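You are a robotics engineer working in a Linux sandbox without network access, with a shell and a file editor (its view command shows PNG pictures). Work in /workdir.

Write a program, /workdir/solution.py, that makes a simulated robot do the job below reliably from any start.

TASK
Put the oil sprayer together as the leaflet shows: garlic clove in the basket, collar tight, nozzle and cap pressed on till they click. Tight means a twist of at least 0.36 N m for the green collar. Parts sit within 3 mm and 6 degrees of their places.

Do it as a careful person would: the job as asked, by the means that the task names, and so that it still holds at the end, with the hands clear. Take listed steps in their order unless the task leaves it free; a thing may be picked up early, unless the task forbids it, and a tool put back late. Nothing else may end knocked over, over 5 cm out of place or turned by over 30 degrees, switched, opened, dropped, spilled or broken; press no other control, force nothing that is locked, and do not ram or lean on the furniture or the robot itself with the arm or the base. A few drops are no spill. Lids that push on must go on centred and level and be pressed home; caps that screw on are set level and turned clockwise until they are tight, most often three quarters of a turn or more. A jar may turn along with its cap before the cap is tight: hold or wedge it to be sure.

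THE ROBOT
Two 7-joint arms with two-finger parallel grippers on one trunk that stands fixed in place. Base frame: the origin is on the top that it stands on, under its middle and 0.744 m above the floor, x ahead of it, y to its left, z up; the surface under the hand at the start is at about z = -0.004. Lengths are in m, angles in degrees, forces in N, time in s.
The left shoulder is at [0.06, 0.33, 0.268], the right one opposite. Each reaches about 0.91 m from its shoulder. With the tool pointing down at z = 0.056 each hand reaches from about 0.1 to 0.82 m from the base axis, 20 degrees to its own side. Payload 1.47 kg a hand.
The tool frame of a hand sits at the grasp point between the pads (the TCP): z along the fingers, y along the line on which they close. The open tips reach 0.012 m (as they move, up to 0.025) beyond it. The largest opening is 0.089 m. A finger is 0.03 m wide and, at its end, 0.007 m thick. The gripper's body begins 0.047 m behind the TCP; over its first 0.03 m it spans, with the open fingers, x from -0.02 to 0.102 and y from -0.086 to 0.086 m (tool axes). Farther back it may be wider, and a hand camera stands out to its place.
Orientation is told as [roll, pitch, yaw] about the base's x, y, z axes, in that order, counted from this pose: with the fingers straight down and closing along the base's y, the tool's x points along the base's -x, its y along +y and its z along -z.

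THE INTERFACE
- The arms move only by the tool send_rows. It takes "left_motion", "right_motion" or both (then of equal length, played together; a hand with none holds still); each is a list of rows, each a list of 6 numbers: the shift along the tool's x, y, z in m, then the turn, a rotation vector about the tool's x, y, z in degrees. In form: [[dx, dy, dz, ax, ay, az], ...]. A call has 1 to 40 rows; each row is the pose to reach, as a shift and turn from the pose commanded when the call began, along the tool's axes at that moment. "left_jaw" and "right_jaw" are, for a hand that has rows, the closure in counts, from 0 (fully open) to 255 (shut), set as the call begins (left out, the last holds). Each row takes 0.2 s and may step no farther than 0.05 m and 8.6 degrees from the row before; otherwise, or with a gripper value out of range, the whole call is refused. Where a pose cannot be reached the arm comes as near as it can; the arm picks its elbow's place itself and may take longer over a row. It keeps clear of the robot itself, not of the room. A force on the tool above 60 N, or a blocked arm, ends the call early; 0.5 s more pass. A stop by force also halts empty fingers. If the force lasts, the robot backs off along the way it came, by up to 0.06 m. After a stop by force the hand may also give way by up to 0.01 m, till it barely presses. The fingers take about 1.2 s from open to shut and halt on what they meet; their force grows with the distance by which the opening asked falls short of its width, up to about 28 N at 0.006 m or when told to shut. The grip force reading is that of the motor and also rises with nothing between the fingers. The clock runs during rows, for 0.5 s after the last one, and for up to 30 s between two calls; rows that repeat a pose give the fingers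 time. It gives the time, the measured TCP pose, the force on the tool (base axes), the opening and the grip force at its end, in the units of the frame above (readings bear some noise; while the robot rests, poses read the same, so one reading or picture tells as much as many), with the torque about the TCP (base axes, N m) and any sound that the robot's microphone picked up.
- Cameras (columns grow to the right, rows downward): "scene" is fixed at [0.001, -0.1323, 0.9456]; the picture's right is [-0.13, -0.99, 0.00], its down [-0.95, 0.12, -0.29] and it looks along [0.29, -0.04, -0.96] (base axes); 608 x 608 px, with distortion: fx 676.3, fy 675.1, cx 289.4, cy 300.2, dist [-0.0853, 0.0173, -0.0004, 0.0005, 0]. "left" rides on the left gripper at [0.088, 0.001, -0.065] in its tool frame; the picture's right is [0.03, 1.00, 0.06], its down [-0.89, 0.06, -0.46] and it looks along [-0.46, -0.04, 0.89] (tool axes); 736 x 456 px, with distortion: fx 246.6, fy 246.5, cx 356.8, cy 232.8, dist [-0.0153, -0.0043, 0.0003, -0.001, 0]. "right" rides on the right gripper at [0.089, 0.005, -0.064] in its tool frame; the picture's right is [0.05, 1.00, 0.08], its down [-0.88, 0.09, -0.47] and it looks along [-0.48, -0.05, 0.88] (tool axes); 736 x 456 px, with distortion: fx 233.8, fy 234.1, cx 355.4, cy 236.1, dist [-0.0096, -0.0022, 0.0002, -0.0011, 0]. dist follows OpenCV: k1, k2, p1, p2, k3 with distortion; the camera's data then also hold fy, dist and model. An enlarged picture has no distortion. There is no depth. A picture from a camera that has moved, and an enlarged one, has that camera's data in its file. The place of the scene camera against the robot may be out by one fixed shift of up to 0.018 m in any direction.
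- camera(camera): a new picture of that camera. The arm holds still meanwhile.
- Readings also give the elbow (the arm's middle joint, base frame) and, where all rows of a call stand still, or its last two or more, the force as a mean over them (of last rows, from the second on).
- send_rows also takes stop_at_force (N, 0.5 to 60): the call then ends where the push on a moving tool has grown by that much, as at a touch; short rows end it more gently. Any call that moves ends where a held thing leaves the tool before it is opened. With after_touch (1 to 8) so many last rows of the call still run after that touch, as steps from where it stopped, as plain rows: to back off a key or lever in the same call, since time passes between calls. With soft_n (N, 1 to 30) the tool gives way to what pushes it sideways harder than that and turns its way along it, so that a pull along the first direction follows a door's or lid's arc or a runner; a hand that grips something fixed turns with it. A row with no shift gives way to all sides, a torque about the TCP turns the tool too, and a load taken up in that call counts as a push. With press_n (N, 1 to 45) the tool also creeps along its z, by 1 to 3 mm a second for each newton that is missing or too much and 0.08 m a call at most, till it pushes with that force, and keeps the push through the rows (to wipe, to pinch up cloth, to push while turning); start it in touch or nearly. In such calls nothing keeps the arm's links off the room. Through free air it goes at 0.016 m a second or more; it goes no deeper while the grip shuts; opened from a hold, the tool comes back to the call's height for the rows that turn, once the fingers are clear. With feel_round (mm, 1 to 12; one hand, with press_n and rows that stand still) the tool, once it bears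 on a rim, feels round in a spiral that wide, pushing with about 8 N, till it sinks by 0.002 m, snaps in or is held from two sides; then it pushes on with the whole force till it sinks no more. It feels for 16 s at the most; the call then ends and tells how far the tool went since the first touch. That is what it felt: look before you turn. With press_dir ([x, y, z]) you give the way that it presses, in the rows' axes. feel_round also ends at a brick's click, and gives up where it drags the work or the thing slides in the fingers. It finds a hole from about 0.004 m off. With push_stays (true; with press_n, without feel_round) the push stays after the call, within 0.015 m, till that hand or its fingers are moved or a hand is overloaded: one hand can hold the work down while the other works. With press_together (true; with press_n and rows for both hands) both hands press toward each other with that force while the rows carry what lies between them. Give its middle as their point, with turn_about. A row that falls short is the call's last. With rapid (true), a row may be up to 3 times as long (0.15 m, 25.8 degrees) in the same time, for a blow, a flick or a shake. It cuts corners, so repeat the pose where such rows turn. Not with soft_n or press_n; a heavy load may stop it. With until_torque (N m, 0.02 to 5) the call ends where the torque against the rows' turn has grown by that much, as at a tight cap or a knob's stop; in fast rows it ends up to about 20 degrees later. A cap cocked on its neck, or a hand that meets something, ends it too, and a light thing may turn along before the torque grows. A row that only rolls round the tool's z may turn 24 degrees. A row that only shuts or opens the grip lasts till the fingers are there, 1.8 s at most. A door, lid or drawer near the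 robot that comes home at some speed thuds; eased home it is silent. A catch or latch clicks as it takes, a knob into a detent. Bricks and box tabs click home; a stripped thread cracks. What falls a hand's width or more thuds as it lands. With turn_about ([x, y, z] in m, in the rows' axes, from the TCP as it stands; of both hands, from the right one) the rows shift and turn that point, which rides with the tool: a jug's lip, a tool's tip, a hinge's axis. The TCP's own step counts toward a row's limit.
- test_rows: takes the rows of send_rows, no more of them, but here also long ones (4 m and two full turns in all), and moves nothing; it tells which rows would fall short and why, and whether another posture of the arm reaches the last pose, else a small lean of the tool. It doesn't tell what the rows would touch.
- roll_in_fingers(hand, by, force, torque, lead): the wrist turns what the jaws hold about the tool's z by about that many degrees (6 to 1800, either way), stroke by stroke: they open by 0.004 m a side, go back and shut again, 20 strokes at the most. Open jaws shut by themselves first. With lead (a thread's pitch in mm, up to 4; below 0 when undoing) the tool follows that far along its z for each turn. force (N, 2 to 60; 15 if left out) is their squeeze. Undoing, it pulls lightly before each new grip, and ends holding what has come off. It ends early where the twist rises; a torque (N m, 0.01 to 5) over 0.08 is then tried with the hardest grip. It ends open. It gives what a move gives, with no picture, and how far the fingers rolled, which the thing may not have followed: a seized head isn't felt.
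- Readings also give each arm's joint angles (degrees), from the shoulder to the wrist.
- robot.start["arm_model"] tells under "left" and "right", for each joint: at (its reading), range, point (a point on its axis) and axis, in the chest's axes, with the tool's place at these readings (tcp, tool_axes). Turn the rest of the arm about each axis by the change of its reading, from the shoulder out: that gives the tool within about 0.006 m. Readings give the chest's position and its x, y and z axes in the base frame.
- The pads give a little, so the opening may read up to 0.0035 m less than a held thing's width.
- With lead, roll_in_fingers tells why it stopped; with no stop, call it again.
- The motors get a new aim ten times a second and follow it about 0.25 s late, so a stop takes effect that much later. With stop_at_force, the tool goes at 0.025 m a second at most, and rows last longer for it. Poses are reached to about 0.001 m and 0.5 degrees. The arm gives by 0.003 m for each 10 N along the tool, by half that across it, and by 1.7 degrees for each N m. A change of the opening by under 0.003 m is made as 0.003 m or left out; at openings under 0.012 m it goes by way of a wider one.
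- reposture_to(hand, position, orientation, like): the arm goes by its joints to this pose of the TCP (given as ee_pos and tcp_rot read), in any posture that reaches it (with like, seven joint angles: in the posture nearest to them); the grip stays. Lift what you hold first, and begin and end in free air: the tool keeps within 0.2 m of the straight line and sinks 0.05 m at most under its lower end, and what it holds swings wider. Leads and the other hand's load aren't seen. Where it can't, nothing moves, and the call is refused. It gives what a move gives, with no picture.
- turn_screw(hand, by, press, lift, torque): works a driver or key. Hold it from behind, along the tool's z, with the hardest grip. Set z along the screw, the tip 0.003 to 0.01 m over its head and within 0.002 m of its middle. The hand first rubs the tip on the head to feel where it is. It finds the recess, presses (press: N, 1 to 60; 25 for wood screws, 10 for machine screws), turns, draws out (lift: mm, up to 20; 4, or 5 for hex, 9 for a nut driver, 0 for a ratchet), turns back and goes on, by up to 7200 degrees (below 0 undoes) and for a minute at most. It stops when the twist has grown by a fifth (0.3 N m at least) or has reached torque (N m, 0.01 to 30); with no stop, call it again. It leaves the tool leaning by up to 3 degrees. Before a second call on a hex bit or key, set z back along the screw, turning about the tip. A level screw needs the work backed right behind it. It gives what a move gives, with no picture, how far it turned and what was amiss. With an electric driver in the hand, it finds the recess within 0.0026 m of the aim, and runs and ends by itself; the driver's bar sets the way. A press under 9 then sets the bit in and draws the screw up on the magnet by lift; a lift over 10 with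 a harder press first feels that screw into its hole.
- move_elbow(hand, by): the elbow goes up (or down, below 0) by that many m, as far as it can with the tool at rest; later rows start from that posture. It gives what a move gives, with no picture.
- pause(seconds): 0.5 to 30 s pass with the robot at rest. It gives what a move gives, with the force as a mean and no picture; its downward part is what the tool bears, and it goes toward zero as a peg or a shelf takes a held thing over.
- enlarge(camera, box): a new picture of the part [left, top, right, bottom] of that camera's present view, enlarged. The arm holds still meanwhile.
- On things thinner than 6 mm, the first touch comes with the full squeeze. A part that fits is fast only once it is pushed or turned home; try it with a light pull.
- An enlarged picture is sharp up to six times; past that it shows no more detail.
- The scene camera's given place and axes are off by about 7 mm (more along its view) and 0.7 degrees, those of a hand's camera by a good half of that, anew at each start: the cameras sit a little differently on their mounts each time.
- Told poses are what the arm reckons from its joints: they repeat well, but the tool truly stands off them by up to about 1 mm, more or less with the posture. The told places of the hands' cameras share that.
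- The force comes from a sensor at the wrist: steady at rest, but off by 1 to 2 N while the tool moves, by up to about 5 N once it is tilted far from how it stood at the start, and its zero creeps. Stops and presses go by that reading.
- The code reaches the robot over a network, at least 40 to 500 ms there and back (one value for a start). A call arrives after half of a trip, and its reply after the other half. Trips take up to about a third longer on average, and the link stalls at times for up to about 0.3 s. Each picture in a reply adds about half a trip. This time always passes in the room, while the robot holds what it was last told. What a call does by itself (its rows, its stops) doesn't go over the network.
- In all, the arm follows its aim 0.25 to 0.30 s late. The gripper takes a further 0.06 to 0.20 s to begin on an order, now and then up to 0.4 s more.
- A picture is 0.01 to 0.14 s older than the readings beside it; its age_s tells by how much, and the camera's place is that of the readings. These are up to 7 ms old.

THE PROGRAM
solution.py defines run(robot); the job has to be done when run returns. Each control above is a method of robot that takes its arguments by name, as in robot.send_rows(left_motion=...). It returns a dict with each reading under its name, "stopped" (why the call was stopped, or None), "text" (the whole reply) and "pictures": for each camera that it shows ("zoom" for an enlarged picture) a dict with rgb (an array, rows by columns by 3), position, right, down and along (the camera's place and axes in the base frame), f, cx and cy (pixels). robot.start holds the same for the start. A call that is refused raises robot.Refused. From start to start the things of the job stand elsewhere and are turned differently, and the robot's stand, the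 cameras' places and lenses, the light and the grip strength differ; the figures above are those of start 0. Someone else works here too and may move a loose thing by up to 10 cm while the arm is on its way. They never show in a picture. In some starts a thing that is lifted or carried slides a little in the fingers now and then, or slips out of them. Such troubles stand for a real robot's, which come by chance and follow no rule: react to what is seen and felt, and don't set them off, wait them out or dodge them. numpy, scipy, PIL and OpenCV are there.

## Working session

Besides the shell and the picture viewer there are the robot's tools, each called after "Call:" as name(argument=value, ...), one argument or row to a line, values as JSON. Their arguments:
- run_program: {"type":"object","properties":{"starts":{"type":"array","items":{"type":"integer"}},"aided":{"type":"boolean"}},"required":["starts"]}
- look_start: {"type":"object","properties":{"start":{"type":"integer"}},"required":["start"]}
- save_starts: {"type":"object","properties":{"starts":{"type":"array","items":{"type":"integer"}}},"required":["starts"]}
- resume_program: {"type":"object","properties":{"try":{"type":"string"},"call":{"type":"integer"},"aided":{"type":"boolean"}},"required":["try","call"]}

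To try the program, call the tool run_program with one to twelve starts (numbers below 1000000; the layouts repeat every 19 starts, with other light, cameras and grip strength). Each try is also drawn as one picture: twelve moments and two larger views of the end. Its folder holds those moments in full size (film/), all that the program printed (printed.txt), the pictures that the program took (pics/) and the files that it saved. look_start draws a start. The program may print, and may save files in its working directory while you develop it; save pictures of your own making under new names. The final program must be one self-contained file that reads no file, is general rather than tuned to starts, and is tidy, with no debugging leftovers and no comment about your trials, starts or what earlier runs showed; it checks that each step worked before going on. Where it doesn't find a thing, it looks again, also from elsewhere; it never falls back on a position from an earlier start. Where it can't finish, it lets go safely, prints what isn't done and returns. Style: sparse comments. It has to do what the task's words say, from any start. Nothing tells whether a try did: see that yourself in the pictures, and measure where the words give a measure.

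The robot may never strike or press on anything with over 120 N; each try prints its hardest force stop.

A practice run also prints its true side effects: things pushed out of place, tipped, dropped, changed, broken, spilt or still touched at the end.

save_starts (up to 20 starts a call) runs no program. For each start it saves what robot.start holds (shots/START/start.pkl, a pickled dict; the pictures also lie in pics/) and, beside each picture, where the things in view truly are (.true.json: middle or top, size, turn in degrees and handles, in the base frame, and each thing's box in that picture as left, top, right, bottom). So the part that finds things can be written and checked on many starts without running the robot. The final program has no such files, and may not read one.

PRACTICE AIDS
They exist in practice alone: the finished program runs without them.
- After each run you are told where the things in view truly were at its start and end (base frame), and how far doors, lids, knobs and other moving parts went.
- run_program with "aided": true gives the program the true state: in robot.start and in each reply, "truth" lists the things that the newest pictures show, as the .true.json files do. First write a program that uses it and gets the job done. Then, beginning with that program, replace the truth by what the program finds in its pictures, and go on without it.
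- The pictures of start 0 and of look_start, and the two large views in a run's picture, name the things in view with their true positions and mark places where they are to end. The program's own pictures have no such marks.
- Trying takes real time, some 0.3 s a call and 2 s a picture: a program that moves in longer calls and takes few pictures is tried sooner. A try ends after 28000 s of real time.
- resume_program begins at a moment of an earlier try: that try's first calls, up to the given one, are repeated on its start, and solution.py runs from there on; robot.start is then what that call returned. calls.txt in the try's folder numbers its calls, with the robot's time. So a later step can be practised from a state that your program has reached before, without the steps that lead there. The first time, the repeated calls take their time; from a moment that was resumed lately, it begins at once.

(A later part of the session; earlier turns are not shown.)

```bash
cd /workdir && cat src/c_part.py src/d_scene.py
```

```text
from b_view import *

# Sections of the round parts as (radius, height) in mm: out along the foot, up the outside, down the inside.
SECTIONS = {
    "bottle": [(0, 0), (29, 0), (29, 90), (21, 102), (21, 118), (17.1, 118), (17.1, 4), (0, 4)],
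    "basket": [(0, 0), (15.5, 0), (16.5, 1), (16.5, 104), (20.1, 104), (20.1, 107), (15.1, 107), (14, 106),
               (14, 2), (0, 2)],
    "clove": [(0, 0), (3, 1.2), (5.5, 4), (7.3, 8), (7.8, 12), (7.3, 16), (5.5, 20), (3, 22.8), (0, 24)],
    "seal": [(8.4, 0), (13.5, 0), (13.5, 6), (20.5, 6), (20.5, 11), (9.6, 11), (8.4, 9.8)],
    "pump": [(0, 0), (7, 0), (8, 1), (8, 40), (19.5, 40), (19.5, 42), (7.5, 42), (7.5, 56.2), (6.7, 57), (3, 57),
             (3, 70), (2, 71), (0, 71)],
    "collar": [(22, 0), (26, 0), (26, 24), (25, 25), (17.5, 25), (17.5, 31), (16.5, 32), (12.8, 32), (12.8, 25),
               (8.5, 25), (8.5, 21), (22, 21)],
    "nozzle": [(3.2, 0), (8, 0), (8, 15.5), (6.5, 17), (0, 17), (0, 10), (3.2, 10)],
    "cap": [(18, 0), (21, 0), (21, 37), (19, 39), (0, 39), (0, 36), (18, 36)],
    "washer": [(4.5, 0), (11.7, 0), (11.7, 5), (4.5, 5)],
}
# Ranges of red over green, blue over green and lightness, in log steps from white.
COLOURS = {
    "bottle": [(-0.12, 0.14), (-0.5, -0.12), (-1.2, -0.4)],
    "basket": [(0.0, 0.32), (-0.4, 0.08), (-1.3, -0.2)],
    "clove": [(0.0, 0.14), (-0.3, -0.08), (-0.65, 0.0)],
    "seal": [(-0.7, -0.15), (0.2, 0.7), (-1.2, 0.0)],
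    "pump": [(-0.06, 0.1), (-0.13, 0.08), (-0.7, 0.3)],
    "collar": [(-0.4, -0.04), (-0.6, -0.15), (-1.3, -0.5)],
    "nozzle": [(-0.4, 0.05), (-0.6, -0.16), (-1.3, -0.6)],
    "cap": [(-0.05, 0.32), (-0.4, 0.1), (-1.2, 0.2)],
    "washer": [(-0.05, 0.4), (-1.2, -0.25), (-1.0, 0.3)],
}


class Part:
    """A solid of revolution, with the place of its foot and the direction of its axis."""

    def __init__(self, name, scale=1.0, foot=np.zeros(3), axis=UP):
        self.name, self.scale, self.foot, self.axis = name, scale, np.array(foot), unit(np.array(axis))
        self.section = np.array(SECTIONS[name]) * 0.001 * scale
        self.radius, self.height = self.section.max(0)
        self.sides = np.roll(self.section, -1, 0) - self.section
        self.normals = unit(self.sides[:, ::-1] * [1, -1])
        self.middle = self.foot + self.axis * self.height / 2
        self.top = self.foot + self.axis * self.height
        self.tilt = np.degrees(np.arccos(np.clip(self.axis[2], -1, 1)))
        self.lowest = self.foot[2] + np.min(self.section @ [-np.hypot(*self.axis[:2]), self.axis[2]])
        self.highest = self.foot[2] + np.max(self.section @ [np.hypot(*self.axis[:2]), self.axis[2]])
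        self.sole = self.foot if self.tilt < 25 else np.r_[self.middle[:2], self.lowest]

    def moved(self, shift, rotation=np.eye(3), pivot=None, growth=1.0):
        pivot = self.middle if pivot is None else pivot
        foot = pivot + shift + growth * rotation @ (self.foot - pivot)
        return Part(self.name, self.scale * growth, foot, rotation @ self.axis)

    def frame(self, eye):
        across = unit(np.cross(self.axis, eye - self.foot + [1e-7, 2e-7, 0]))
        return np.column_stack([np.cross(across, self.axis), across, self.axis])

    def hides(self, points, eye):
        """Whether the part lies between each point and the eye."""
        frame = self.frame(eye)
        (x, y, z), (dx, dy, dz) = ((points - self.foot) @ frame).T[..., None], ((eye - points) @ frame).T[..., None]
        nr, nz = self.normals.T
        level = np.sum(self.normals * self.section, 1) - nz * z
        a = nr ** 2 * (dx ** 2 + dy ** 2) - (nz * dz) ** 2 + 1e-15
        b = nr ** 2 * (x * dx + y * dy) + level * nz * dz
        root = np.sqrt(np.maximum(b ** 2 - a * (nr ** 2 * (x ** 2 + y ** 2) - level ** 2), 0))
        t = np.array([-b - root, -b + root]) / a
        r, h = np.hypot(x + t * dx, y + t * dy) - self.section[:, 0], z + t * dz - self.section[:, 1]
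        along = (r * self.sides[:, 0] + h * self.sides[:, 1]) / np.sum(self.sides ** 2, 1)
        return ((t > 0) & (t < 1) & (along >= 0) & (along <= 1) & (np.abs(r * nr + h * nz) < 1e-6)).any((0, 2))

    def rings(self, section, spacing):
        """Points round each (radius, height): the ring's number, the angle (rad), and the point in own axes."""
        counts = np.ceil(2 * np.pi * np.maximum(section[:, 0] - 0.0005, 0) / spacing).astype(int)
        ring = np.repeat(np.arange(len(section)), counts)
        angle = 2 * np.pi * (np.arange(len(ring)) + 0.5) / counts[ring]
        return ring, angle, revolve(section[ring], angle)

    def outline(self, eye, spacing, others=()):
        """Points on the edges seen from the eye, with their directions and weights."""
        frame = self.frame(eye)
        ex, _, ez = (eye - self.foot) @ frame
        before, (r, z) = np.roll(self.normals, 1, 0), self.section.T
        ring, angle, points = self.rings(self.section + 5e-5 * (before + self.normals), spacing)
        faces = [n[ring, 0] * (ex * np.cos(angle) - r[ring]) + n[ring, 1] * (ez - z[ring]) > 0
                 for n in (before, self.normals)]
        sharp = np.sum(before * self.normals, 1) < 0.8
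        weights = np.where(faces[0] != faces[1], 1.0, 0.4 * sharp[ring] * faces[0])
        directions = np.column_stack([-np.sin(angle), np.cos(angle), 0 * angle])
        cos = (r - self.normals[:, 1] * (ez - z) / (self.normals[:, 0] + 1e-9)) / ex
        counts = np.round(np.linalg.norm(self.sides, axis=1) / spacing).astype(int)
        counts *= 2 * ((np.abs(cos) < 1) & (self.normals[:, 0] > 0))
        side = np.repeat(np.arange(len(r)), counts)
        number = np.arange(len(side))
        angle = np.arccos(cos[side]) * (-1) ** number
        share = (number % counts[side] + 0.5) / counts[side]
        flanks = self.section[side] + self.sides[side] * share[:, None] + 5e-5 * self.normals[side]
        points = self.foot + np.vstack([points, revolve(flanks, angle)]) @ frame.T
        directions = np.vstack([directions, revolve(unit(self.sides[side]), angle)]) @ frame.T
        sight = points - eye
        apparent = np.linalg.norm(np.cross(directions, sight), axis=1) / np.sum(sight ** 2, 1)
        weights = np.r_[weights, np.ones(len(side))] * apparent * np.linalg.norm(self.middle - eye)
        for part in (self, *others):
            weights[weights > 0] *= ~part.hides(points[weights > 0], eye)
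        return points[weights > 0], directions[weights > 0], weights[weights > 0] * spacing

    def skin(self, spacing):
        """Points spread over the surface."""
        lengths = np.r_[0, np.cumsum(np.linalg.norm(self.sides, axis=1))]
        steps = np.arange(spacing / 2, lengths[-1], spacing)
        side = np.searchsorted(lengths, steps) - 1
        section = self.section[side] + unit(self.sides[side]) * (steps - lengths[side])[:, None]
        return self.foot + self.rings(section + 5e-5 * self.normals[side], spacing)[2] @ self.frame(UP).T


def revolve(section, angle):
    return np.column_stack([section[:, 0] * np.cos(angle), section[:, 0] * np.sin(angle), section[:, 1]])


def picture_normals(view, points, directions):
    return unit(view.project(points + 1e-4 * directions) - view.project(points))[:, ::-1] * [1, -1]


def edge_pull(view, points, directions, reach):
    """For each point: how far off (px) the picture's edges within reach (m) lie, and how clear they are."""
    zoom = view.pixels_per_m(points.mean(0))
    reach, blur = max(0.7, reach * zoom), max(0.7, 0.00018 * zoom)
    normals = picture_normals(view, points, directions)
    steps = np.arange(-int(3 * reach + 3 * blur), int(3 * reach + 3 * blur) + 1)
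    lines = view.project(points)[:, None] + steps[:, None] * normals[:, None]
    aside = normals[:, None, ::-1] * [1, -1] * max(0.7, 0.0003 * zoom)
    profile = np.mean([tone(sample(view.rgb, lines + n * aside)) for n in range(-2, 3)], 0)
    slope = np.linalg.norm(ndimage.gaussian_filter1d(profile, blur, 1, order=1), axis=2) * 2.5 * np.hypot(blur, 1)
    left, middle, right = slope[:, :-2], slope[:, 1:-1], slope[:, 2:]
    peak = (middle > left) & (middle >= right)
    place = steps[1:-1] + np.where(peak, 0.5 * (right - left) / np.maximum(2 * middle - left - right, 1e-9), 0)
    pull = peak * middle ** 3 / (middle ** 2.5 + FAINT_EDGE ** 2.5) * np.exp(-0.5 * (place / reach) ** 2)
    total = pull.sum(1) + 1e-9
    return np.sum(pull * place, 1) / total, total / (total + 0.15), normals


def fit(part, views, freedoms, pivot=None, others=(), reach=0.0015):
    """Draws the part onto the pictures' edges.

    Each freedom is a likely size of change: shift, turn about the pivot (rad) and growth.
    """
    pivot = part.foot if pivot is None else pivot
    freedoms, x, now = np.array(freedoms, float), np.zeros(len(freedoms)), part
    for spread in np.r_[np.geomspace(reach, 0.0004, 8), 0.0004, 0.0004]:
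        normal, rhs = np.eye(len(x)), -x
        for view in views:
            points, directions, weights = now.outline(view.origin, 0.0015, others)
            seen = view.shows(points, 0.001)
            if seen.sum() < 8:
                continue
            points, weights = points[seen], weights[seen]
            offset, clear, normals = edge_pull(view, points, directions[seen], spread)
            arms = points - pivot - x @ freedoms[:, :3]
            motion = freedoms[:, None, :3] + np.cross(freedoms[:, None, 3:6], arms) + freedoms[:, None, 6:] * arms
            jac = np.sum((view.project(points + 0.01 * motion) - view.project(points)) * normals, 2) / 0.01
            doubt = np.hypot(0.4, 0.00025 * view.pixels_per_m(now.middle))
            trust = clear * weights / 0.015 / doubt ** 2
            normal, rhs = normal + (jac * trust) @ jac.T, rhs + jac @ (trust * offset)
        x = x + np.linalg.solve(normal, rhs)
        change = x @ freedoms
        now = part.moved(change[:3], Rotation.from_rotvec(change[3:6]).as_matrix(), pivot, 1 + change[6])
    return now


def freedoms(shift, tilt=(0, 0, 0), growth=0.003, axes=np.eye(3)):
    """Independent changes along and about the given axes; tilt is in degrees."""
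    basis = np.eye(7)
    basis[:3, :3] = basis[3:6, 3:6] = axes.T
    return basis * np.r_[shift, np.radians(tilt), growth][:, None]


def match(part, views, shifts, others=(), cell=0.002, spacing=0.0015):
    """How well the part's outline follows the pictures' edges after each of the shifts."""
    agreement, length, whole = np.zeros(len(shifts)), np.zeros(len(shifts)), 1e-9
    extent = np.linalg.norm(shifts, axis=1).max() + part.radius + part.height / 2
    for view in views:
        zoom = view.pixels_per_m(part.middle)
        if (np.abs(view.project(part.middle) - view.size / 2) > view.size / 2 + zoom * extent / 2).any():
            continue
        points, directions, weights = part.outline(view.origin, spacing, others)
        if len(points) < 5:
            continue
        nx, ny = picture_normals(view, points, directions).T
        x, y, z = (np.float32((points - view.origin) @ axis)[:, None] + np.float32(shifts @ axis)
                   for axis in view.axes.T)
        scale = view.f / np.maximum(z, 0.01)
        blur = float(2 ** np.clip(np.round(np.log2(0.4 * cell * zoom)), 0, 2) * 1.2)
        field = cv2.remap(view.edges(blur), x * scale + float(view.middle[0]), y * scale + float(view.middle[1]),
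                          cv2.INTER_LINEAR)
        agreement += (weights * (nx * nx - ny * ny)) @ field[..., 0] + (weights * 2 * nx * ny) @ field[..., 1]
        length += weights @ field[..., 2]
        whole = max(whole, weights.sum())
    return agreement / (length + whole * min(1.0, 0.15 * len(views)))


def grid(reach, cell, axes=np.eye(3)[:2]):
    steps = np.arange(-round(reach / cell), round(reach / cell)) * cell
    return (steps[:, None, None] * axes[0] + steps[:, None] * axes[1]).reshape(-1, 3)


def shades(rgb):
    return tone(rgb) @ [[1, 0, 1 / 3], [-1, -1, 1 / 3], [0, 1, 1 / 3]]


def colour(part, views, others=()):
    skin, tones = part.skin(part.radius / 4), [np.zeros((1, 3))]
    for view in views:
        seen = skin[view.shows(skin)]
        for other in (part, *others):
            seen = seen[~other.hides(seen, view.origin)]
        if len(seen):
            tones.append(sample(view.rgb, view.project(seen)[None])[0])
    return np.median(shades(np.vstack(tones)), 0)
from c_part import *

AREA = np.array([[0.08, -0.78], [0.62, 0.30]])
TILES = [np.array([x, y]) for x in np.arange(0.13, 0.56, 0.064) for y in np.arange(-0.72, 0.2, 0.064)]


def raised_edges(views, table, cell=0.002):
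    """Points of edges above the table: where the pictures agree when laid on a plane of that height."""
    shape = tuple(np.round((AREA[1] - AREA[0]) / cell).astype(int))
    pictures = [np.dstack([cv2.GaussianBlur(view.rgb, (0, 0), 1.2), 255 * view.open_mask()]) for view in views]
    best, height = np.zeros(shape, np.float32), np.zeros(shape)
    for z in np.arange(0, 0.125, 0.003):
        total, (own, count) = np.zeros(shape + (6,), np.float32), np.zeros((2,) + shape, np.float32)
        for view, picture in zip(views, pictures):
            flat = view.flatten(picture, np.r_[AREA[0], table + z], cell, shape)
            tones, seen = tone(flat[..., :3]), cv2.erode(flat[..., 3], None) == 255
            slope = np.dstack([cv2.Sobel(tones, -1, *d, scale=0.35) for d in ((1, 0), (0, 1))])
            power = np.einsum("ijk,ijk->ij", slope, slope)
            gain = seen / (power + 0.15 ** 2)
            total += slope * np.sqrt(gain)[..., None]
            own += power * gain
            count += seen
        agreement = cv2.blur((np.sum(total ** 2, 2) - own) / (count * (count - 1) + 4), (3, 3))
        height[agreement > best] = z
        best = np.maximum(best, agreement)
        if z < 0.004:
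            grain = best
    raised = (height > 0.008) & (best > 0.42) & (best > grain + 0.15)
    raised = ndimage.binary_propagation(raised & (best > 0.56), mask=raised) & (best > 0.9 * cv2.dilate(best, None))
    return np.column_stack([AREA[0] + cell * np.argwhere(raised), table + height[raised]])


def leaflet_faces(features, table):
    """Points on the leaflets that lean back along the table's far side."""
    lean = np.tan(np.radians(25))
    x, y, z = (features - table * UP)[(features[:, 2] > table + 0.03) & (features[:, 0] > 0.35)].T
    front, points = x - lean * z, [np.zeros((0, 3))]
    for at in np.arange(*AREA[:, 1], 0.008) if len(x) > 30 else ():
        near = np.argsort(np.abs(y - at))[:30]
        heights = np.r_[0.003, 0.01:0.28:0.01]
        points.append(np.column_stack([np.median(front[near]) + lean * heights, 0 * heights + at, table + heights]))
    return np.vstack(points)


def columns(tops, table):
    """The points, each with others below it down to the table."""
    points = np.vstack([tops - drop * UP for drop in np.arange(0, 0.35, 0.015)])
    return points[points[:, 2] > table]


def robot_posts():
    circle = np.array([toward(heading) for heading in range(-120, 121, 8)])
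    return np.vstack([[x, y, 0.33] + radius * circle
                      for x, y, radius in ((0.06, -0.33, 0.063), (0.06, 0.33, 0.063), (0.0, -0.014, 0.07))])


def leaning(tilt, heading):
    return turn("yz", [tilt, heading])[:, 2]


class Scene:
    """Where the parts and the other things are."""

    def __init__(self):
        self.table = self.white = None
        self.scale = 1.0
        self.parts = {}
        self.stack = ["bottle"]
        self.tight = False
        self.fixtures = np.zeros((0, 3))

    def cloud(self, without=()):
        return np.vstack([self.fixtures] + [part.skin(0.005) for part in self.others(*without)])

    def others(self, *names):
        return [part for name, part in self.parts.items() if name not in names]

    def group(self, name):
        return self.stack if name in self.stack else [name]

    def update(self, part):
        """Notes where a part is; what is assembled moves as one."""
        self.parts[part.name] = part
        for other in map(self.parts.get, self.group(part.name)):
            self.parts[other.name] = other.moved((part.middle - other.middle) * [1, 1, 0])

    def resting(self, name, spot, axis, scale=None):
        part = Part(name, scale or self.scale, axis=axis)
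        return part.moved(np.r_[spot[:2] - part.middle[:2], self.table - part.lowest])

    def judge(self, part, views, others=(), shaded=False):
        """How well edges and colour bear the part out; from about 0.3 on it is there."""
        low, high = np.array(COLOURS[part.name]).T
        seen = colour(part, views, others) - self.white
        off = np.maximum(np.maximum(low - seen, seen - high) - shaded * np.array([0.08, 0.12, 1]), 0)
        return match(part, views, np.zeros((1, 3)), others)[0] - off @ [1.5, 1.5, 0.5]

    def peaks(self, name, views, spots, axes, lifts=(0,), cell=0.002, scale=None):
        """The best poses of a part on the table round the spots, best first."""
        shifts, found = grid(0.032, cell), []
        for spot in spots:
            poses = [self.resting(name, spot, axis, scale).moved(lift * UP) for axis in axes for lift in lifts]
            spacing = (2 * poses[0].radius + poses[0].height) / 14
            scores = np.array([match(pose, views, shifts, (), cell, spacing) for pose in poses])
            best = scores.max(0).reshape(round(len(shifts) ** 0.5), -1)
            for i in np.flatnonzero((best == ndimage.maximum_filter(best, round(0.026 / cell))) & (best > 0.05)):
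                found.append((best.flat[i], poses[scores[:, i].argmax()].moved(shifts[i])))
        return sorted(found, key=lambda peak: -peak[0])

    def measure(self, views, features):
        """Takes the light's colour, the table's height and the size of the parts from the first pictures."""
        seen = shades(np.vstack([view.rgb[::8, ::8].reshape(-1, 3) for view in views]))
        self.white = np.median(seen[seen[:, 2] >= np.percentile(seen[:, 2], 70)], 0)
        low = features[features[:, 2] < 0.02, 2]
        self.table = np.median(low[np.abs(low - np.median(low)) < 0.005])
        tall = [peak for name in ("basket", "bottle") for scale in (0.92, 0.96, 1.0, 1.04, 1.08)
                for peak in self.peaks(name, views, TILES, [UP], cell=0.004, scale=scale)[:1]]
        sized = [fit(part, views, freedoms([0.003, 0.003, 0.0003], growth=0.03), reach=0.003) for _, part in tall]
        self.scale = max(sized, key=lambda part: self.judge(part, views)).scale

    def candidates(self, name, views):
        axes = [toward(heading) for heading in range(0, 180, 36)] if name == "clove" else [UP]
        lifts = (0, 0.005) if name in ("pump", "basket") else (0,)
        play = freedoms([0.002, 0.002, 0.0015], [0, 0, 20])
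        parts = [fit(part, views, play, part.middle) for _, part in self.peaks(name, views, TILES, axes, lifts)
                 [:8 if name in ("clove", "nozzle") else 3]]
        return [(self.judge(part, views), part) for part in parts]

    def survey(self, views, features):
        """Finds the bottle and the loose parts anew; a washer that looks like the clove is told apart."""
        if self.table is None:
            self.measure(views, features)
        names = [name for name in SECTIONS if name not in self.stack[1:]]
        found = {}
        for score, part in sorted((c for name in names for c in self.candidates(name, views)), key=lambda c: -c[0]):
            taken = any(np.linalg.norm((part.middle - other.middle)[:2]) < 0.8 * (part.radius + other.radius)
                        for other in found.values())
            if part.name not in found and not taken and score > {"clove": 0.2, "washer": 0.42}.get(part.name, 0.27):
                found[part.name] = part
        for name in names:
            if name in found:
                self.update(found[name])
            elif name != "bottle" or len(self.stack) == 1:
                self.parts.pop(name, None)
        tops = raised_edges(views, self.table)
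        for part in self.parts.values():
            tops = tops[cKDTree(part.skin(0.003)[:, :2]).query(tops[:, :2])[0] > 0.008]
        tops[tops[:, 2] > self.table + 0.07, 2] += 0.02
        self.fixtures = np.vstack([columns(np.vstack([tops, robot_posts()]), self.table),
                                   leaflet_faces(features, self.table)])

    def locate(self, poses, shifts, views, play, others=(), pivot=None):
        """The part as the pictures show it near the poses, of which the first is the likeliest, and its score."""
        scores = np.array([match(pose, views, shifts, others) for pose in poses])
        starts = [poses[i].moved(shifts[scores[i].argmax()]) for i in np.argsort(-scores.max(1))[:6]]
        parts = [fit(start, views, play, pivot, others) for start in poses[:1] + starts]
        scores = np.array([self.judge(part, views, others, shaded=True) for part in parts])
        best = np.argmax(scores - [0.3 * np.linalg.norm(part.axis - poses[0].axis) for part in parts])
        return parts[best], scores[best]

    def locate_held(self, part, view):
        """A held part may have slid along the fingers or tipped; one held by a thin rim also sideways."""
        position, axes, gap = view.hand
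        pivot = position + axes[:, 2] * (tip_reach(gap) - 0.006)
        thin, soft = part.name in ("basket", "seal"), part.name in ("clove", "seal")
        poses = [part.moved(0, Rotation.from_rotvec(axes @ [roll, pitch, 0], degrees=True).as_matrix(), pivot)
                 for roll in ((0, -4, 4) if thin else (0,)) for pitch in (0, -2, 2, -5, 5, -9, 9, -14, 14)]
        sideways = 4 if thin else 1
        shifts = np.mgrid[0:1, -sideways:sideways + 1, -9:10].reshape(3, -1).T * 0.001 @ axes.T
        play = freedoms([0.0005, 0.001, 0.002], [2 if thin else 0.3, 2, 0.3], 0.02 if soft else 0.003, axes)
        return self.locate(poses, shifts, [view], play, pivot=pivot)
```

```bash
cd /workdir && cat src/e_plan.py dev/wrap.py dev/build.py dev/data.py dev/ed.py dev/x_head.py; ls dev runs
```

```text
from d_scene import *

# In mm: width and fingertip height of the grip on the standing part, width and height of the grip on the fallen
# part, the part that it goes onto, the height of its foot when it sits there, and how far short it may be let go.
Step = namedtuple("Step", "width tips side_width side_height onto seat slack")
STEPS = {
    "bottle": Step(42, 104, 58, 62, None, 0, 0),
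    "basket": Step(40.2, 99, 33, 62, "bottle", 14, 9),
    "clove": Step(16.3, 2, 16.3, 12, "basket", 119, 2),
    "seal": Step(41, 3, 41, 8, "basket", 115, 3.5),
    "pump": Step(15, 44.5, 39, 41, "seal", 86, 4),
    "collar": Step(52, 8, 52, 14, "pump", 115.5, 4),
    "nozzle": Step(16, 4, 16, 10, "pump", 147.4, 12),
    "cap": Step(42, 14, 42, 22, "collar", 133, 4.5),
}
CLICKING = ("nozzle", "cap")
TIGHT_SEAT = 108
LEAD = 0.0025
Option = namedtuple("Option", "merit position heading pitch swing", defaults=[0])
Hold = namedtuple("Hold", "merit clearance position heading")
OPENING = 0.012
LEVEL = 89.5
LEVEL_POSTURE = [4, 53, 47, 134, 131, 59, 150]


def seat(scene, name):
    """Where the part's foot belongs, reckoned from the part that it goes onto."""
    def height(which):
        return 0.001 * scene.scale * (TIGHT_SEAT if which == "collar" and scene.tight else STEPS[which].seat)

    below = scene.parts[STEPS[name].onto]
    reckoned = below.top[2] - Part(below.name, scene.scale).height - height(below.name)
    return np.r_[below.top[:2], (scene.table + reckoned) / 2 + height(name)]


def entry(scene):
    return max(scene.parts[name].highest for name in scene.stack)


def standing(part):
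    return part.name == "clove" or part.tilt < 12


def grip_width(part):
    step = STEPS[part.name]
    return (step.width if standing(part) else step.side_width) * 0.001 * part.scale


def top_grips(part):
    """Ways to take a standing part, or the clove, from above."""
    tips, reach = STEPS[part.name].tips * 0.001 * part.scale, tip_reach(grip_width(part))
    floor = tips - 0.001 if part.name == "pump" else 0.0015
    headings = range(-180, 180, 10)
    if part.name == "clove":
        headings = wrap(bearing(part.axis) + np.array([0, 180]))
    for pitch in (0, -10, 10, -17, 17, -24, 24, -31, 31):
        height = part.lowest + max(tips, floor + 0.015 * np.sin(np.radians(abs(pitch))))
        for heading in headings:
            position = np.r_[part.middle[:2], height] - reach * attitude(heading, pitch)[:, 2]
            yield Option(-0.0004 * abs(pitch), position, heading, pitch)


def side_grips(part, table):
    """Ways to take a fallen part so that pitching the hand by swing brings it upright, or nearer to that."""
    width, height = grip_width(part), STEPS[part.name].side_height * 0.001 * part.scale
    contact = part.foot + height * part.axis
    full = part.tilt if part.tilt < 105 else 105 if part.name == "seal" else part.tilt - 90
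    for lean in range(0, 360, 20) if part.tilt > 168 else [bearing(part.axis)]:
        for heading, swing in ((lean, full), (lean + 180, -full), (lean, 0), (lean + 180, 0)):
            after = Part(part.name, part.scale, axis=leaning(part.tilt - abs(swing), 0))
            for pitch in (p for p in range(-35, 71, 5) if -38 < p + swing < 91 and (swing or abs(p) < 21)):
                axes, later, ways = attitude(heading, pitch), attitude(heading, pitch + swing), []
                for across in (-0.011, -0.006, 0, 0.006, 0.011):
                    for depth in (0.001, 0.0025, 0.004, 0.007, 0.01):
                        offset = np.array([across, 0, tip_reach(width) - depth])
                        drop = hand_depth(later, width) + later[2] @ offset - height * after.axis[2] + after.lowest
                        if contact[2] - axes[2] @ offset - hand_depth(axes, width) > table + 0.001 and drop < 0.008:
                            merit = (0.6 * depth - 0.2 * abs(across) - 0.6 * max(drop, 0) + 0.018 * bool(swing)
                                     - 0.0001 * max(abs(pitch), abs(pitch + swing)))
                            ways.append(Option(merit, contact - axes @ offset, heading, pitch, swing))
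                if ways:
                    yield max(ways, key=lambda way: way.merit)


def ranked(arm, options, cloud, gap):
    """The options that suit the arm, each with the hand's clearance, best first."""
    options, scored = list(options), []
    tree = cKDTree(cloud[:, :2])
    for option in options:
        near = cloud[tree.query_ball_point(option.position[:2], 0.14 + 0.002 * abs(option.pitch))]
        clearance = hand_clearance(near, option.position, attitude(option.heading, option.pitch), gap)
        twist = abs(arm.wrist_angle(option.position, option.heading))
        score = min(clearance, 0.014) - 0.02 * (clearance <= 0) + option.merit - 0.00002 * twist
        scored.append((score, clearance, option))
    for _, clearance, option in sorted(scored, key=lambda s: -s[0]):
        if arm.suits(option.position, option.heading, option.pitch):
            yield clearance, option


def grip_clearance(arm, part, cloud):
    return next(ranked(arm, top_grips(part), cloud, grip_width(part) + OPENING), [-1])[0]


def best_hold(arm, bottle, cloud):
    """The best way for the left hand to reach in level and hold the bottle's body."""
    holds = [Hold(-1, -1, None, None)]
    for heading in range(-115, -60, 5):
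        axes = attitude(heading, LEVEL)
        position = bottle.foot + 0.085 * bottle.scale * UP - 0.01 * axes[:, 2]
        q, margin = arm.chain.solve(position, axes, LEVEL_POSTURE[:6] + [143], 6)
        elbow, wrist = arm.chain.forward(q)[2][3:5]
        if margin > 5 and q[4] > 0 and elbow[2] > 0.27 and arm.radius(wrist) > 0.25:
            clearance = hand_clearance(cloud, position, axes, FULL_GAP)
            merit = min(clearance, 0.015) + 0.0003 * min(margin, 20) + 0.03 * min(elbow[2], 0.35)
            holds.append(Hold(merit - 0.02 * (clearance <= 0), clearance, position, heading))
    return max(holds, key=lambda hold: hold.merit)


def crossing_height(arm, part, spot, cloud, table):
    """How high the part's underside must be on its way to the spot."""
    way = np.array([part.middle] + [at for at, _ in arm.route(part.middle, np.r_[spot, part.middle[2]], 0.01)])
    under = cKDTree(way[:, :2]).query(cloud[:, :2])[0] < part.radius + 0.008
    return cloud[under, 2].max(initial=table) + 0.02


def free_spots(arm, cloud, near):
    """Spots in easy reach with the room round each, the roomiest and nearest first."""
    spots = np.mgrid[0.18:0.43:0.02, -0.6:-0.03:0.02].reshape(2, -1).T
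    spots = spots[np.abs(np.linalg.norm(spots - arm.base[:2], axis=1) - 0.315) < 0.085]
    room = cKDTree(cloud[:, :2]).query(spots)[0]
    order = np.argsort(0.05 * np.linalg.norm(spots - near[:2], axis=1) - np.minimum(room, 0.09))
    return spots[order], room[order]


def work_spot(scene, right, left):
    """Where the bottle can be held and filled and is in no part's way; None if that is where it stands."""
    names, bottle = list(STEPS), scene.parts["bottle"]

    def ease(spot):
        there = bottle.moved(np.r_[spot - bottle.foot[:2], 0])
        least = min(0.006, best_hold(left, there, scene.cloud(names[:6])).clearance)
        for n, name in enumerate(names):
            if least > 0 and n and np.linalg.norm(scene.parts[name].middle[:2] - spot) < 0.18:
                cloud = scene.cloud(names[:n + 1])
                beside = grip_clearance(right, scene.parts[name], np.vstack([cloud, there.skin(0.005)]))
                if beside < min(least, grip_clearance(right, scene.parts[name], cloud)):
                    least = beside
        return least

    if right.radius(bottle.foot) > 0.195 and ease(bottle.foot[:2]) > 0.003:
        return None
    cloud, choices = scene.cloud(["bottle"]), []
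    for spot, room in zip(*free_spots(right, cloud, bottle.foot)):
        if room > bottle.radius + 0.008 and -0.42 < spot[1] < -0.11:
            lift = crossing_height(right, bottle, spot, cloud, scene.table)
            choices.append((min(room, 0.07) - 0.2 * lift - 0.05 * np.linalg.norm(spot - bottle.foot[:2]), spot))
    best = (0, None)
    for _, spot in sorted(choices, key=lambda choice: -choice[0]):
        best = max(best, (ease(spot), spot), key=lambda choice: choice[0])
        if best[0] >= 0.006:
            break
    return best[1]
import pickle,time,sys,traceback,warnings; warnings.simplefilter('ignore')
np.set_printoptions(precision=4,suppress=True,linewidth=200)
FULL=dict(zip(('garlic oil bottle','infuser basket','peeled garlic clove','blue seal','white pump','green collar','green nozzle','steel cap'),STEPS))
def brief(r,h='right'):
    std=('stopped','text','clock','truth','pictures','chest position','chest axes','stops so far')
    ex={k[:60]:str(v)[:200] for k,v in r.items() if k not in std and not k.startswith(('left_','right_','stopped in')) and 'joints allow' not in k}
    f=lambda v,m=1,d=1:' '.join(f'{x*m:.{d}f}' for x in v)
    st=(r['stopped'] or '').split('; the commanded')[0].replace('the force on the tool changed by as much as was asked','touch').replace('stopped in ','').replace('the torque grew by the amount asked','TQ').replace(' (right hand)','')
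    return f"{r['clock']} {h[0]} [{f(r[h+'_ee_pos'],1000)}] [{f(r[h+'_tcp_rot'])}] F[{f(r[h+'_contact_force'])}] T[{f(r[h+'_wrist_torque'],1,2)}] g{r[h+'_finger_gap']*1000:.1f} q[{f(r[h+'_joint angles'],1,0)}] {st} {ex or ''}"
Link0=Link
class Link(Link0):
    n=0; watch=None
    def __init__(s,robot):
        super().__init__(robot); s.truth={}; s.up(robot.start); s.log=open('log.txt','w'); s.t0=time.time()
    def up(s,r):
        for t in r.get('truth',[]): s.truth[FULL.get(t['name'],t['name'])]=t
    def call(s,name,**a):
        t1=time.time()
        try: r=super().call(name,**a)
        except Failed as e: print('REFUSED',e,file=s.log,flush=True); raise
        s.n+=1; s.up(r)
        h='left' if 'left_motion' in a or a.get('hand')=='left' else 'right'
        t=s.truth.get(s.watch)
        print(s.n,'(%.1f)'%(time.time()-t1),name[:4],brief(r,h) if 'right_ee_pos' in r else r['text'][:150].replace('\n',' ') if name=='test_rows' else '','%s %s y%s t%s'%(s.watch,' '.join('%.0f'%(x*1000) for x in t['centre']),t['yaw'],t['tilt']) if t else '',file=s.log,flush=True)
        return r
Eye0=Eye
class Eye(Eye0):
    shots=[]
    def picture(s,middle,zoom):
        v=super().picture(middle,zoom); L=s.arm.link
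        o,A=v.told; pic=dict(position=o,right=A[:,0],down=A[:,1],along=A[:,2],f=v.f,cx=v.middle[0]+.5,cy=v.middle[1]+.5)
        s.shots.append(dict(tag='%s %s'%(L.watch,sys._getframe(2).f_code.co_name),n=L.n,p=v.hand[0],R=v.hand[1],gap=v.hand[2],truth=dict(L.truth),pic=pic,mount=s.mount))
        return v
def mm(v): return '['+' '.join('%.1f'%(x*1000) for x in np.ravel(v))+']'
class DevJob(Job):
    scenes=[]
    def say(s,*a): print('#',s.link.n,*a,file=s.link.log,flush=True); print(s.link.n,'%ds'%(time.time()-s.link.t0),*a,file=NOTES,flush=True)
    def err(s,p):
        t=s.link.truth.get(p.name); A=turn('z',angles_of(s.right.axes)[0])
        return '%s k%.3f tilt %.1f'%(p.name,p.scale,p.tilt)+(' (%s) err%s'%(t['tilt'],mm((p.middle-t['centre'])@A)) if t else ' at'+mm(p.middle))
    def note(s,kind,*a):
        o=[]
        for i,x in enumerate(a):
            if isinstance(x,Part): o.append(s.err(x) if not i else 'moved'+mm((a[0].top-x.top)@turn('z',angles_of(s.right.axes)[0])))
            elif isinstance(x,Option): o.append('%s h%.0f p%.0f s%.0f'%(mm(x.position),x.heading,x.pitch,x.swing))
            elif isinstance(x,float): o.append('%.4g'%x)
            else: o.append(str(x))
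        s.say(kind,*o)
    def persist(s,step,*a):
        s.link.watch=a[0] if a else 'collar' if 'tight' in step.__name__ else 'bottle'
        def wrapped(*a):
            s.say('STEP',step.__name__,*a); s.scenes.append((s.link.n,step.__name__,a,s.dump()))
            try: return step(*a)
            except Failed as e: s.say('TROUBLE',e); raise
        super().persist(wrapped,*a)
    def dump(s):
        d=dict(vars(s.scene)); d['stack']=list(d['stack']); d['parts']={n:(p.name,p.scale,p.foot,p.axis) for n,p in d['parts'].items()}; d['mount']=s.eye.mount; return d
    def survey(s):
        super().survey(); T=s.link.truth
        s.say('SURVEY table %.4f k %.3f'%(s.scene.table,s.scene.scale),'true %.4f %.3f'%(T['bottle']['foot_top_z'][0],max(T['bottle']['size'])/.118) if 'bottle' in T else '','missing',[n for n in STEPS if n not in s.scene.parts],*[s.err(p) for p in s.scene.parts.values() if p.name in T and p.name not in s.scene.stack[1:] and (np.linalg.norm(p.middle-T[p.name]['centre'])>.003 or not standing(p))])
    def result(s):
        T=s.link.truth
        if 'bottle' not in T: return s.say('END',s.link.heard,s.link.now['clock'])
        b=T['bottle']; k=max(b['size'])/.118; o=[]
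        for n in list(STEPS)[1:]:
            t=T[n]; e=np.r_[np.subtract(t['centre'],b['centre'])[:2],t['foot_top_z'][0]-b['foot_top_z'][0]-k*.001*dict(collar=108,clove=16).get(n,STEPS[n].seat)]
            o.append('%s%s t%s%s'%(n[:3],mm(e),t['tilt'],' BAD' if np.linalg.norm(e)>(.012 if n=='clove' else .0028) or (n!='clove' and t['tilt']>4) else ''))
        s.say('END',*o,s.link.heard,s.link.now['clock'])
run0=run
def run(robot):
    global NOTES
    NOTES=open('notes.txt','w'); J=[]
    def make(robot): J.append(DevJob(robot)); return J[0]
    try: run0(robot,make); J[0].result()
    except Exception: print(traceback.format_exc(),file=NOTES,flush=True)
    finally:
        pickle.dump((Eye.shots,{k:v for k,v in robot.start.items() if k!='pictures'},{k:v for k,v in robot.start['pictures']['right'].items() if k!='rgb'}),open('out.pkl','wb'))
        pickle.dump(DevJob.scenes,open('scenes.pkl','wb')); print(' '*3000)
import re,sys,glob
def build():
    out=[]
    for f in sorted(glob.glob('/workdir/src/[a-z]_*.py')):
        out.append(re.sub(r'^from [a-z]_\w+ import \*\n+','',open(f).read()).rstrip('\n'))
    return '\n\n\n'.join(out)+'\n'
if __name__=='__main__':
    s=build()
    if len(sys.argv)>1: s+='\n\n'+open('/workdir/dev/wrap.py').read()+''.join('\n'+open(f).read() for f in sys.argv[2:])
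    open('/workdir/solution.py','w').write(s); print(s.count('\n'),'lines')
import pickle,glob,json,os,sys,numpy as np,cv2
sys.path.insert(0,'/workdir/src')
np.set_printoptions(precision=4,suppress=True,linewidth=200)
from mont import mont
RUNS={int(d.split('start')[1]):d for d in sorted(glob.glob('/workdir/runs/01[456]_*'))}
def load(s,tags=None):
    d=RUNS[s] if isinstance(s,int) else '/workdir/runs/'+s
    shots,start,c0=pickle.load(open(d+'/out.pkl','rb')); out=[]
    for q,f in zip(shots,sorted(glob.glob(d+'/pics/*zoom.png'))):
        if tags and not any(t in q['tag'] for t in tags): continue
        q['pic']['rgb']=cv2.imread(f)[...,::-1].copy(); out.append(q)
    return out,start,c0
def view(q,mount=np.zeros(6)):
    from b_view import View
    v=View(q['pic'],q['p'],q['R'],q['gap'],mount); v.truth=q['truth']; v.tag=q['tag']; return v
def foot(t): return np.r_[t['centre'][:2],t['foot_top_z'][0]]
def survey(s):
    from b_view import calibrate
    S,st,c0=load(s,['survey']); V=[view(q) for q in S]; f=f'/workdir/dev/cache/{s}.pkl'
    if not os.path.exists(f):
        m,P=calibrate(V); pickle.dump((m,P,[v.offset for v in V]),open(f,'wb'))
    m,P,o=pickle.load(open(f,'rb'))
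    for v,x in zip(V,o): v.correct(x)
    return V,m,P,S[-1]['truth']
def kz(T):
    return np.mean([T['bottle']['size'][2]/.118,T['basket']['size'][2]/.107]),np.mean([T[n]['foot_top_z'][0] for n in ('bottle','basket','seal','collar','cap','nozzle')])
def draw(v,parts,img=None,up=1,others=()):
    img=cv2.resize(v.rgb,None,fx=up,fy=up,interpolation=cv2.INTER_CUBIC) if img is None else img
    for p in parts:
        P,D,W=p.outline(v.origin,max(.001,5/up/v.pixels_per_m(p.middle)),[o for o in others if o is not p]); m=v.shows(P)
        for q,w in zip((v.project(P[m])+.5)*up-.5,W[m]): cv2.circle(img,(int(q[0]*16),int(q[1]*16)),14,(255,0,255) if w>W.max()*.9 else (0,255,255),-1,cv2.LINE_AA,4)
    return img
def scene(s,fresh=False):
    from d_scene import Scene
    V,m,P,T=survey(s); f=f'/workdir/dev/cache/scene{s}.pkl'
    if fresh or not os.path.exists(f):
        sc=Scene(); sc.survey(V,P); pickle.dump(sc,open(f,'wb'))
    return pickle.load(open(f,'rb')),V,m,T
def shots(run,tag):
    return load(run,[tag])[0]
def sub(p,*pairs):
    p='/workdir/'+p; s=open(p).read()
    for a,b in pairs:
        if isinstance(a,tuple): a=s[s.index(a[0]):s.index(a[1],s.index(a[0])) if a[1] else None]
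        assert s.count(a)==1,(s.count(a),a); s=s.replace(a,b)
    open(p,'w').write(s)
def mini(robot):
    global NOTES
    NOTES=open('notes.txt','w')
    st=pickle.load(open(RUN+'/out.pkl','rb'))[1]
    for k in ('arm_model',): robot.start.setdefault(k,st[k])
    L=Link(robot); return L,Arm(L,'right')
dev:
__pycache__
a_motion_old.py
aided1.py
build.py
cache
data.py
ed.py
layouts.py
leftreach.py
lg.sh
lib0.py
mont.py
ortho.py
starts.py
t1.py
tri.py
wrap.py
x_head.py

runs:
002_start12
003_start9
004_start12
005_start12
006_start15
007_start15
008_start12
009_start12
010_start12
011_start12
012_start12
013_start7
014_start1
014_start2
015_start3
015_start4
015_start5
015_start6
015_start7
015_start8
016_start10
016_start11
016_start12
016_start13
016_start14
016_start15
016_start16
016_start17
016_start18
016_start19
016_start22
016_start9
018_start11
018_start2
018_start5
019_start11
020_start11
021_start11
022_start11
023_start11
024_start11
```

```bash
cd /workdir && python dev/build.py dev && python -c "import solution" && df -h /workdir | tail -1 && du -sh runs
```

```text
1562 lines
/dev/vda        252G  2.3G   79G   3% /
666M	runs
```

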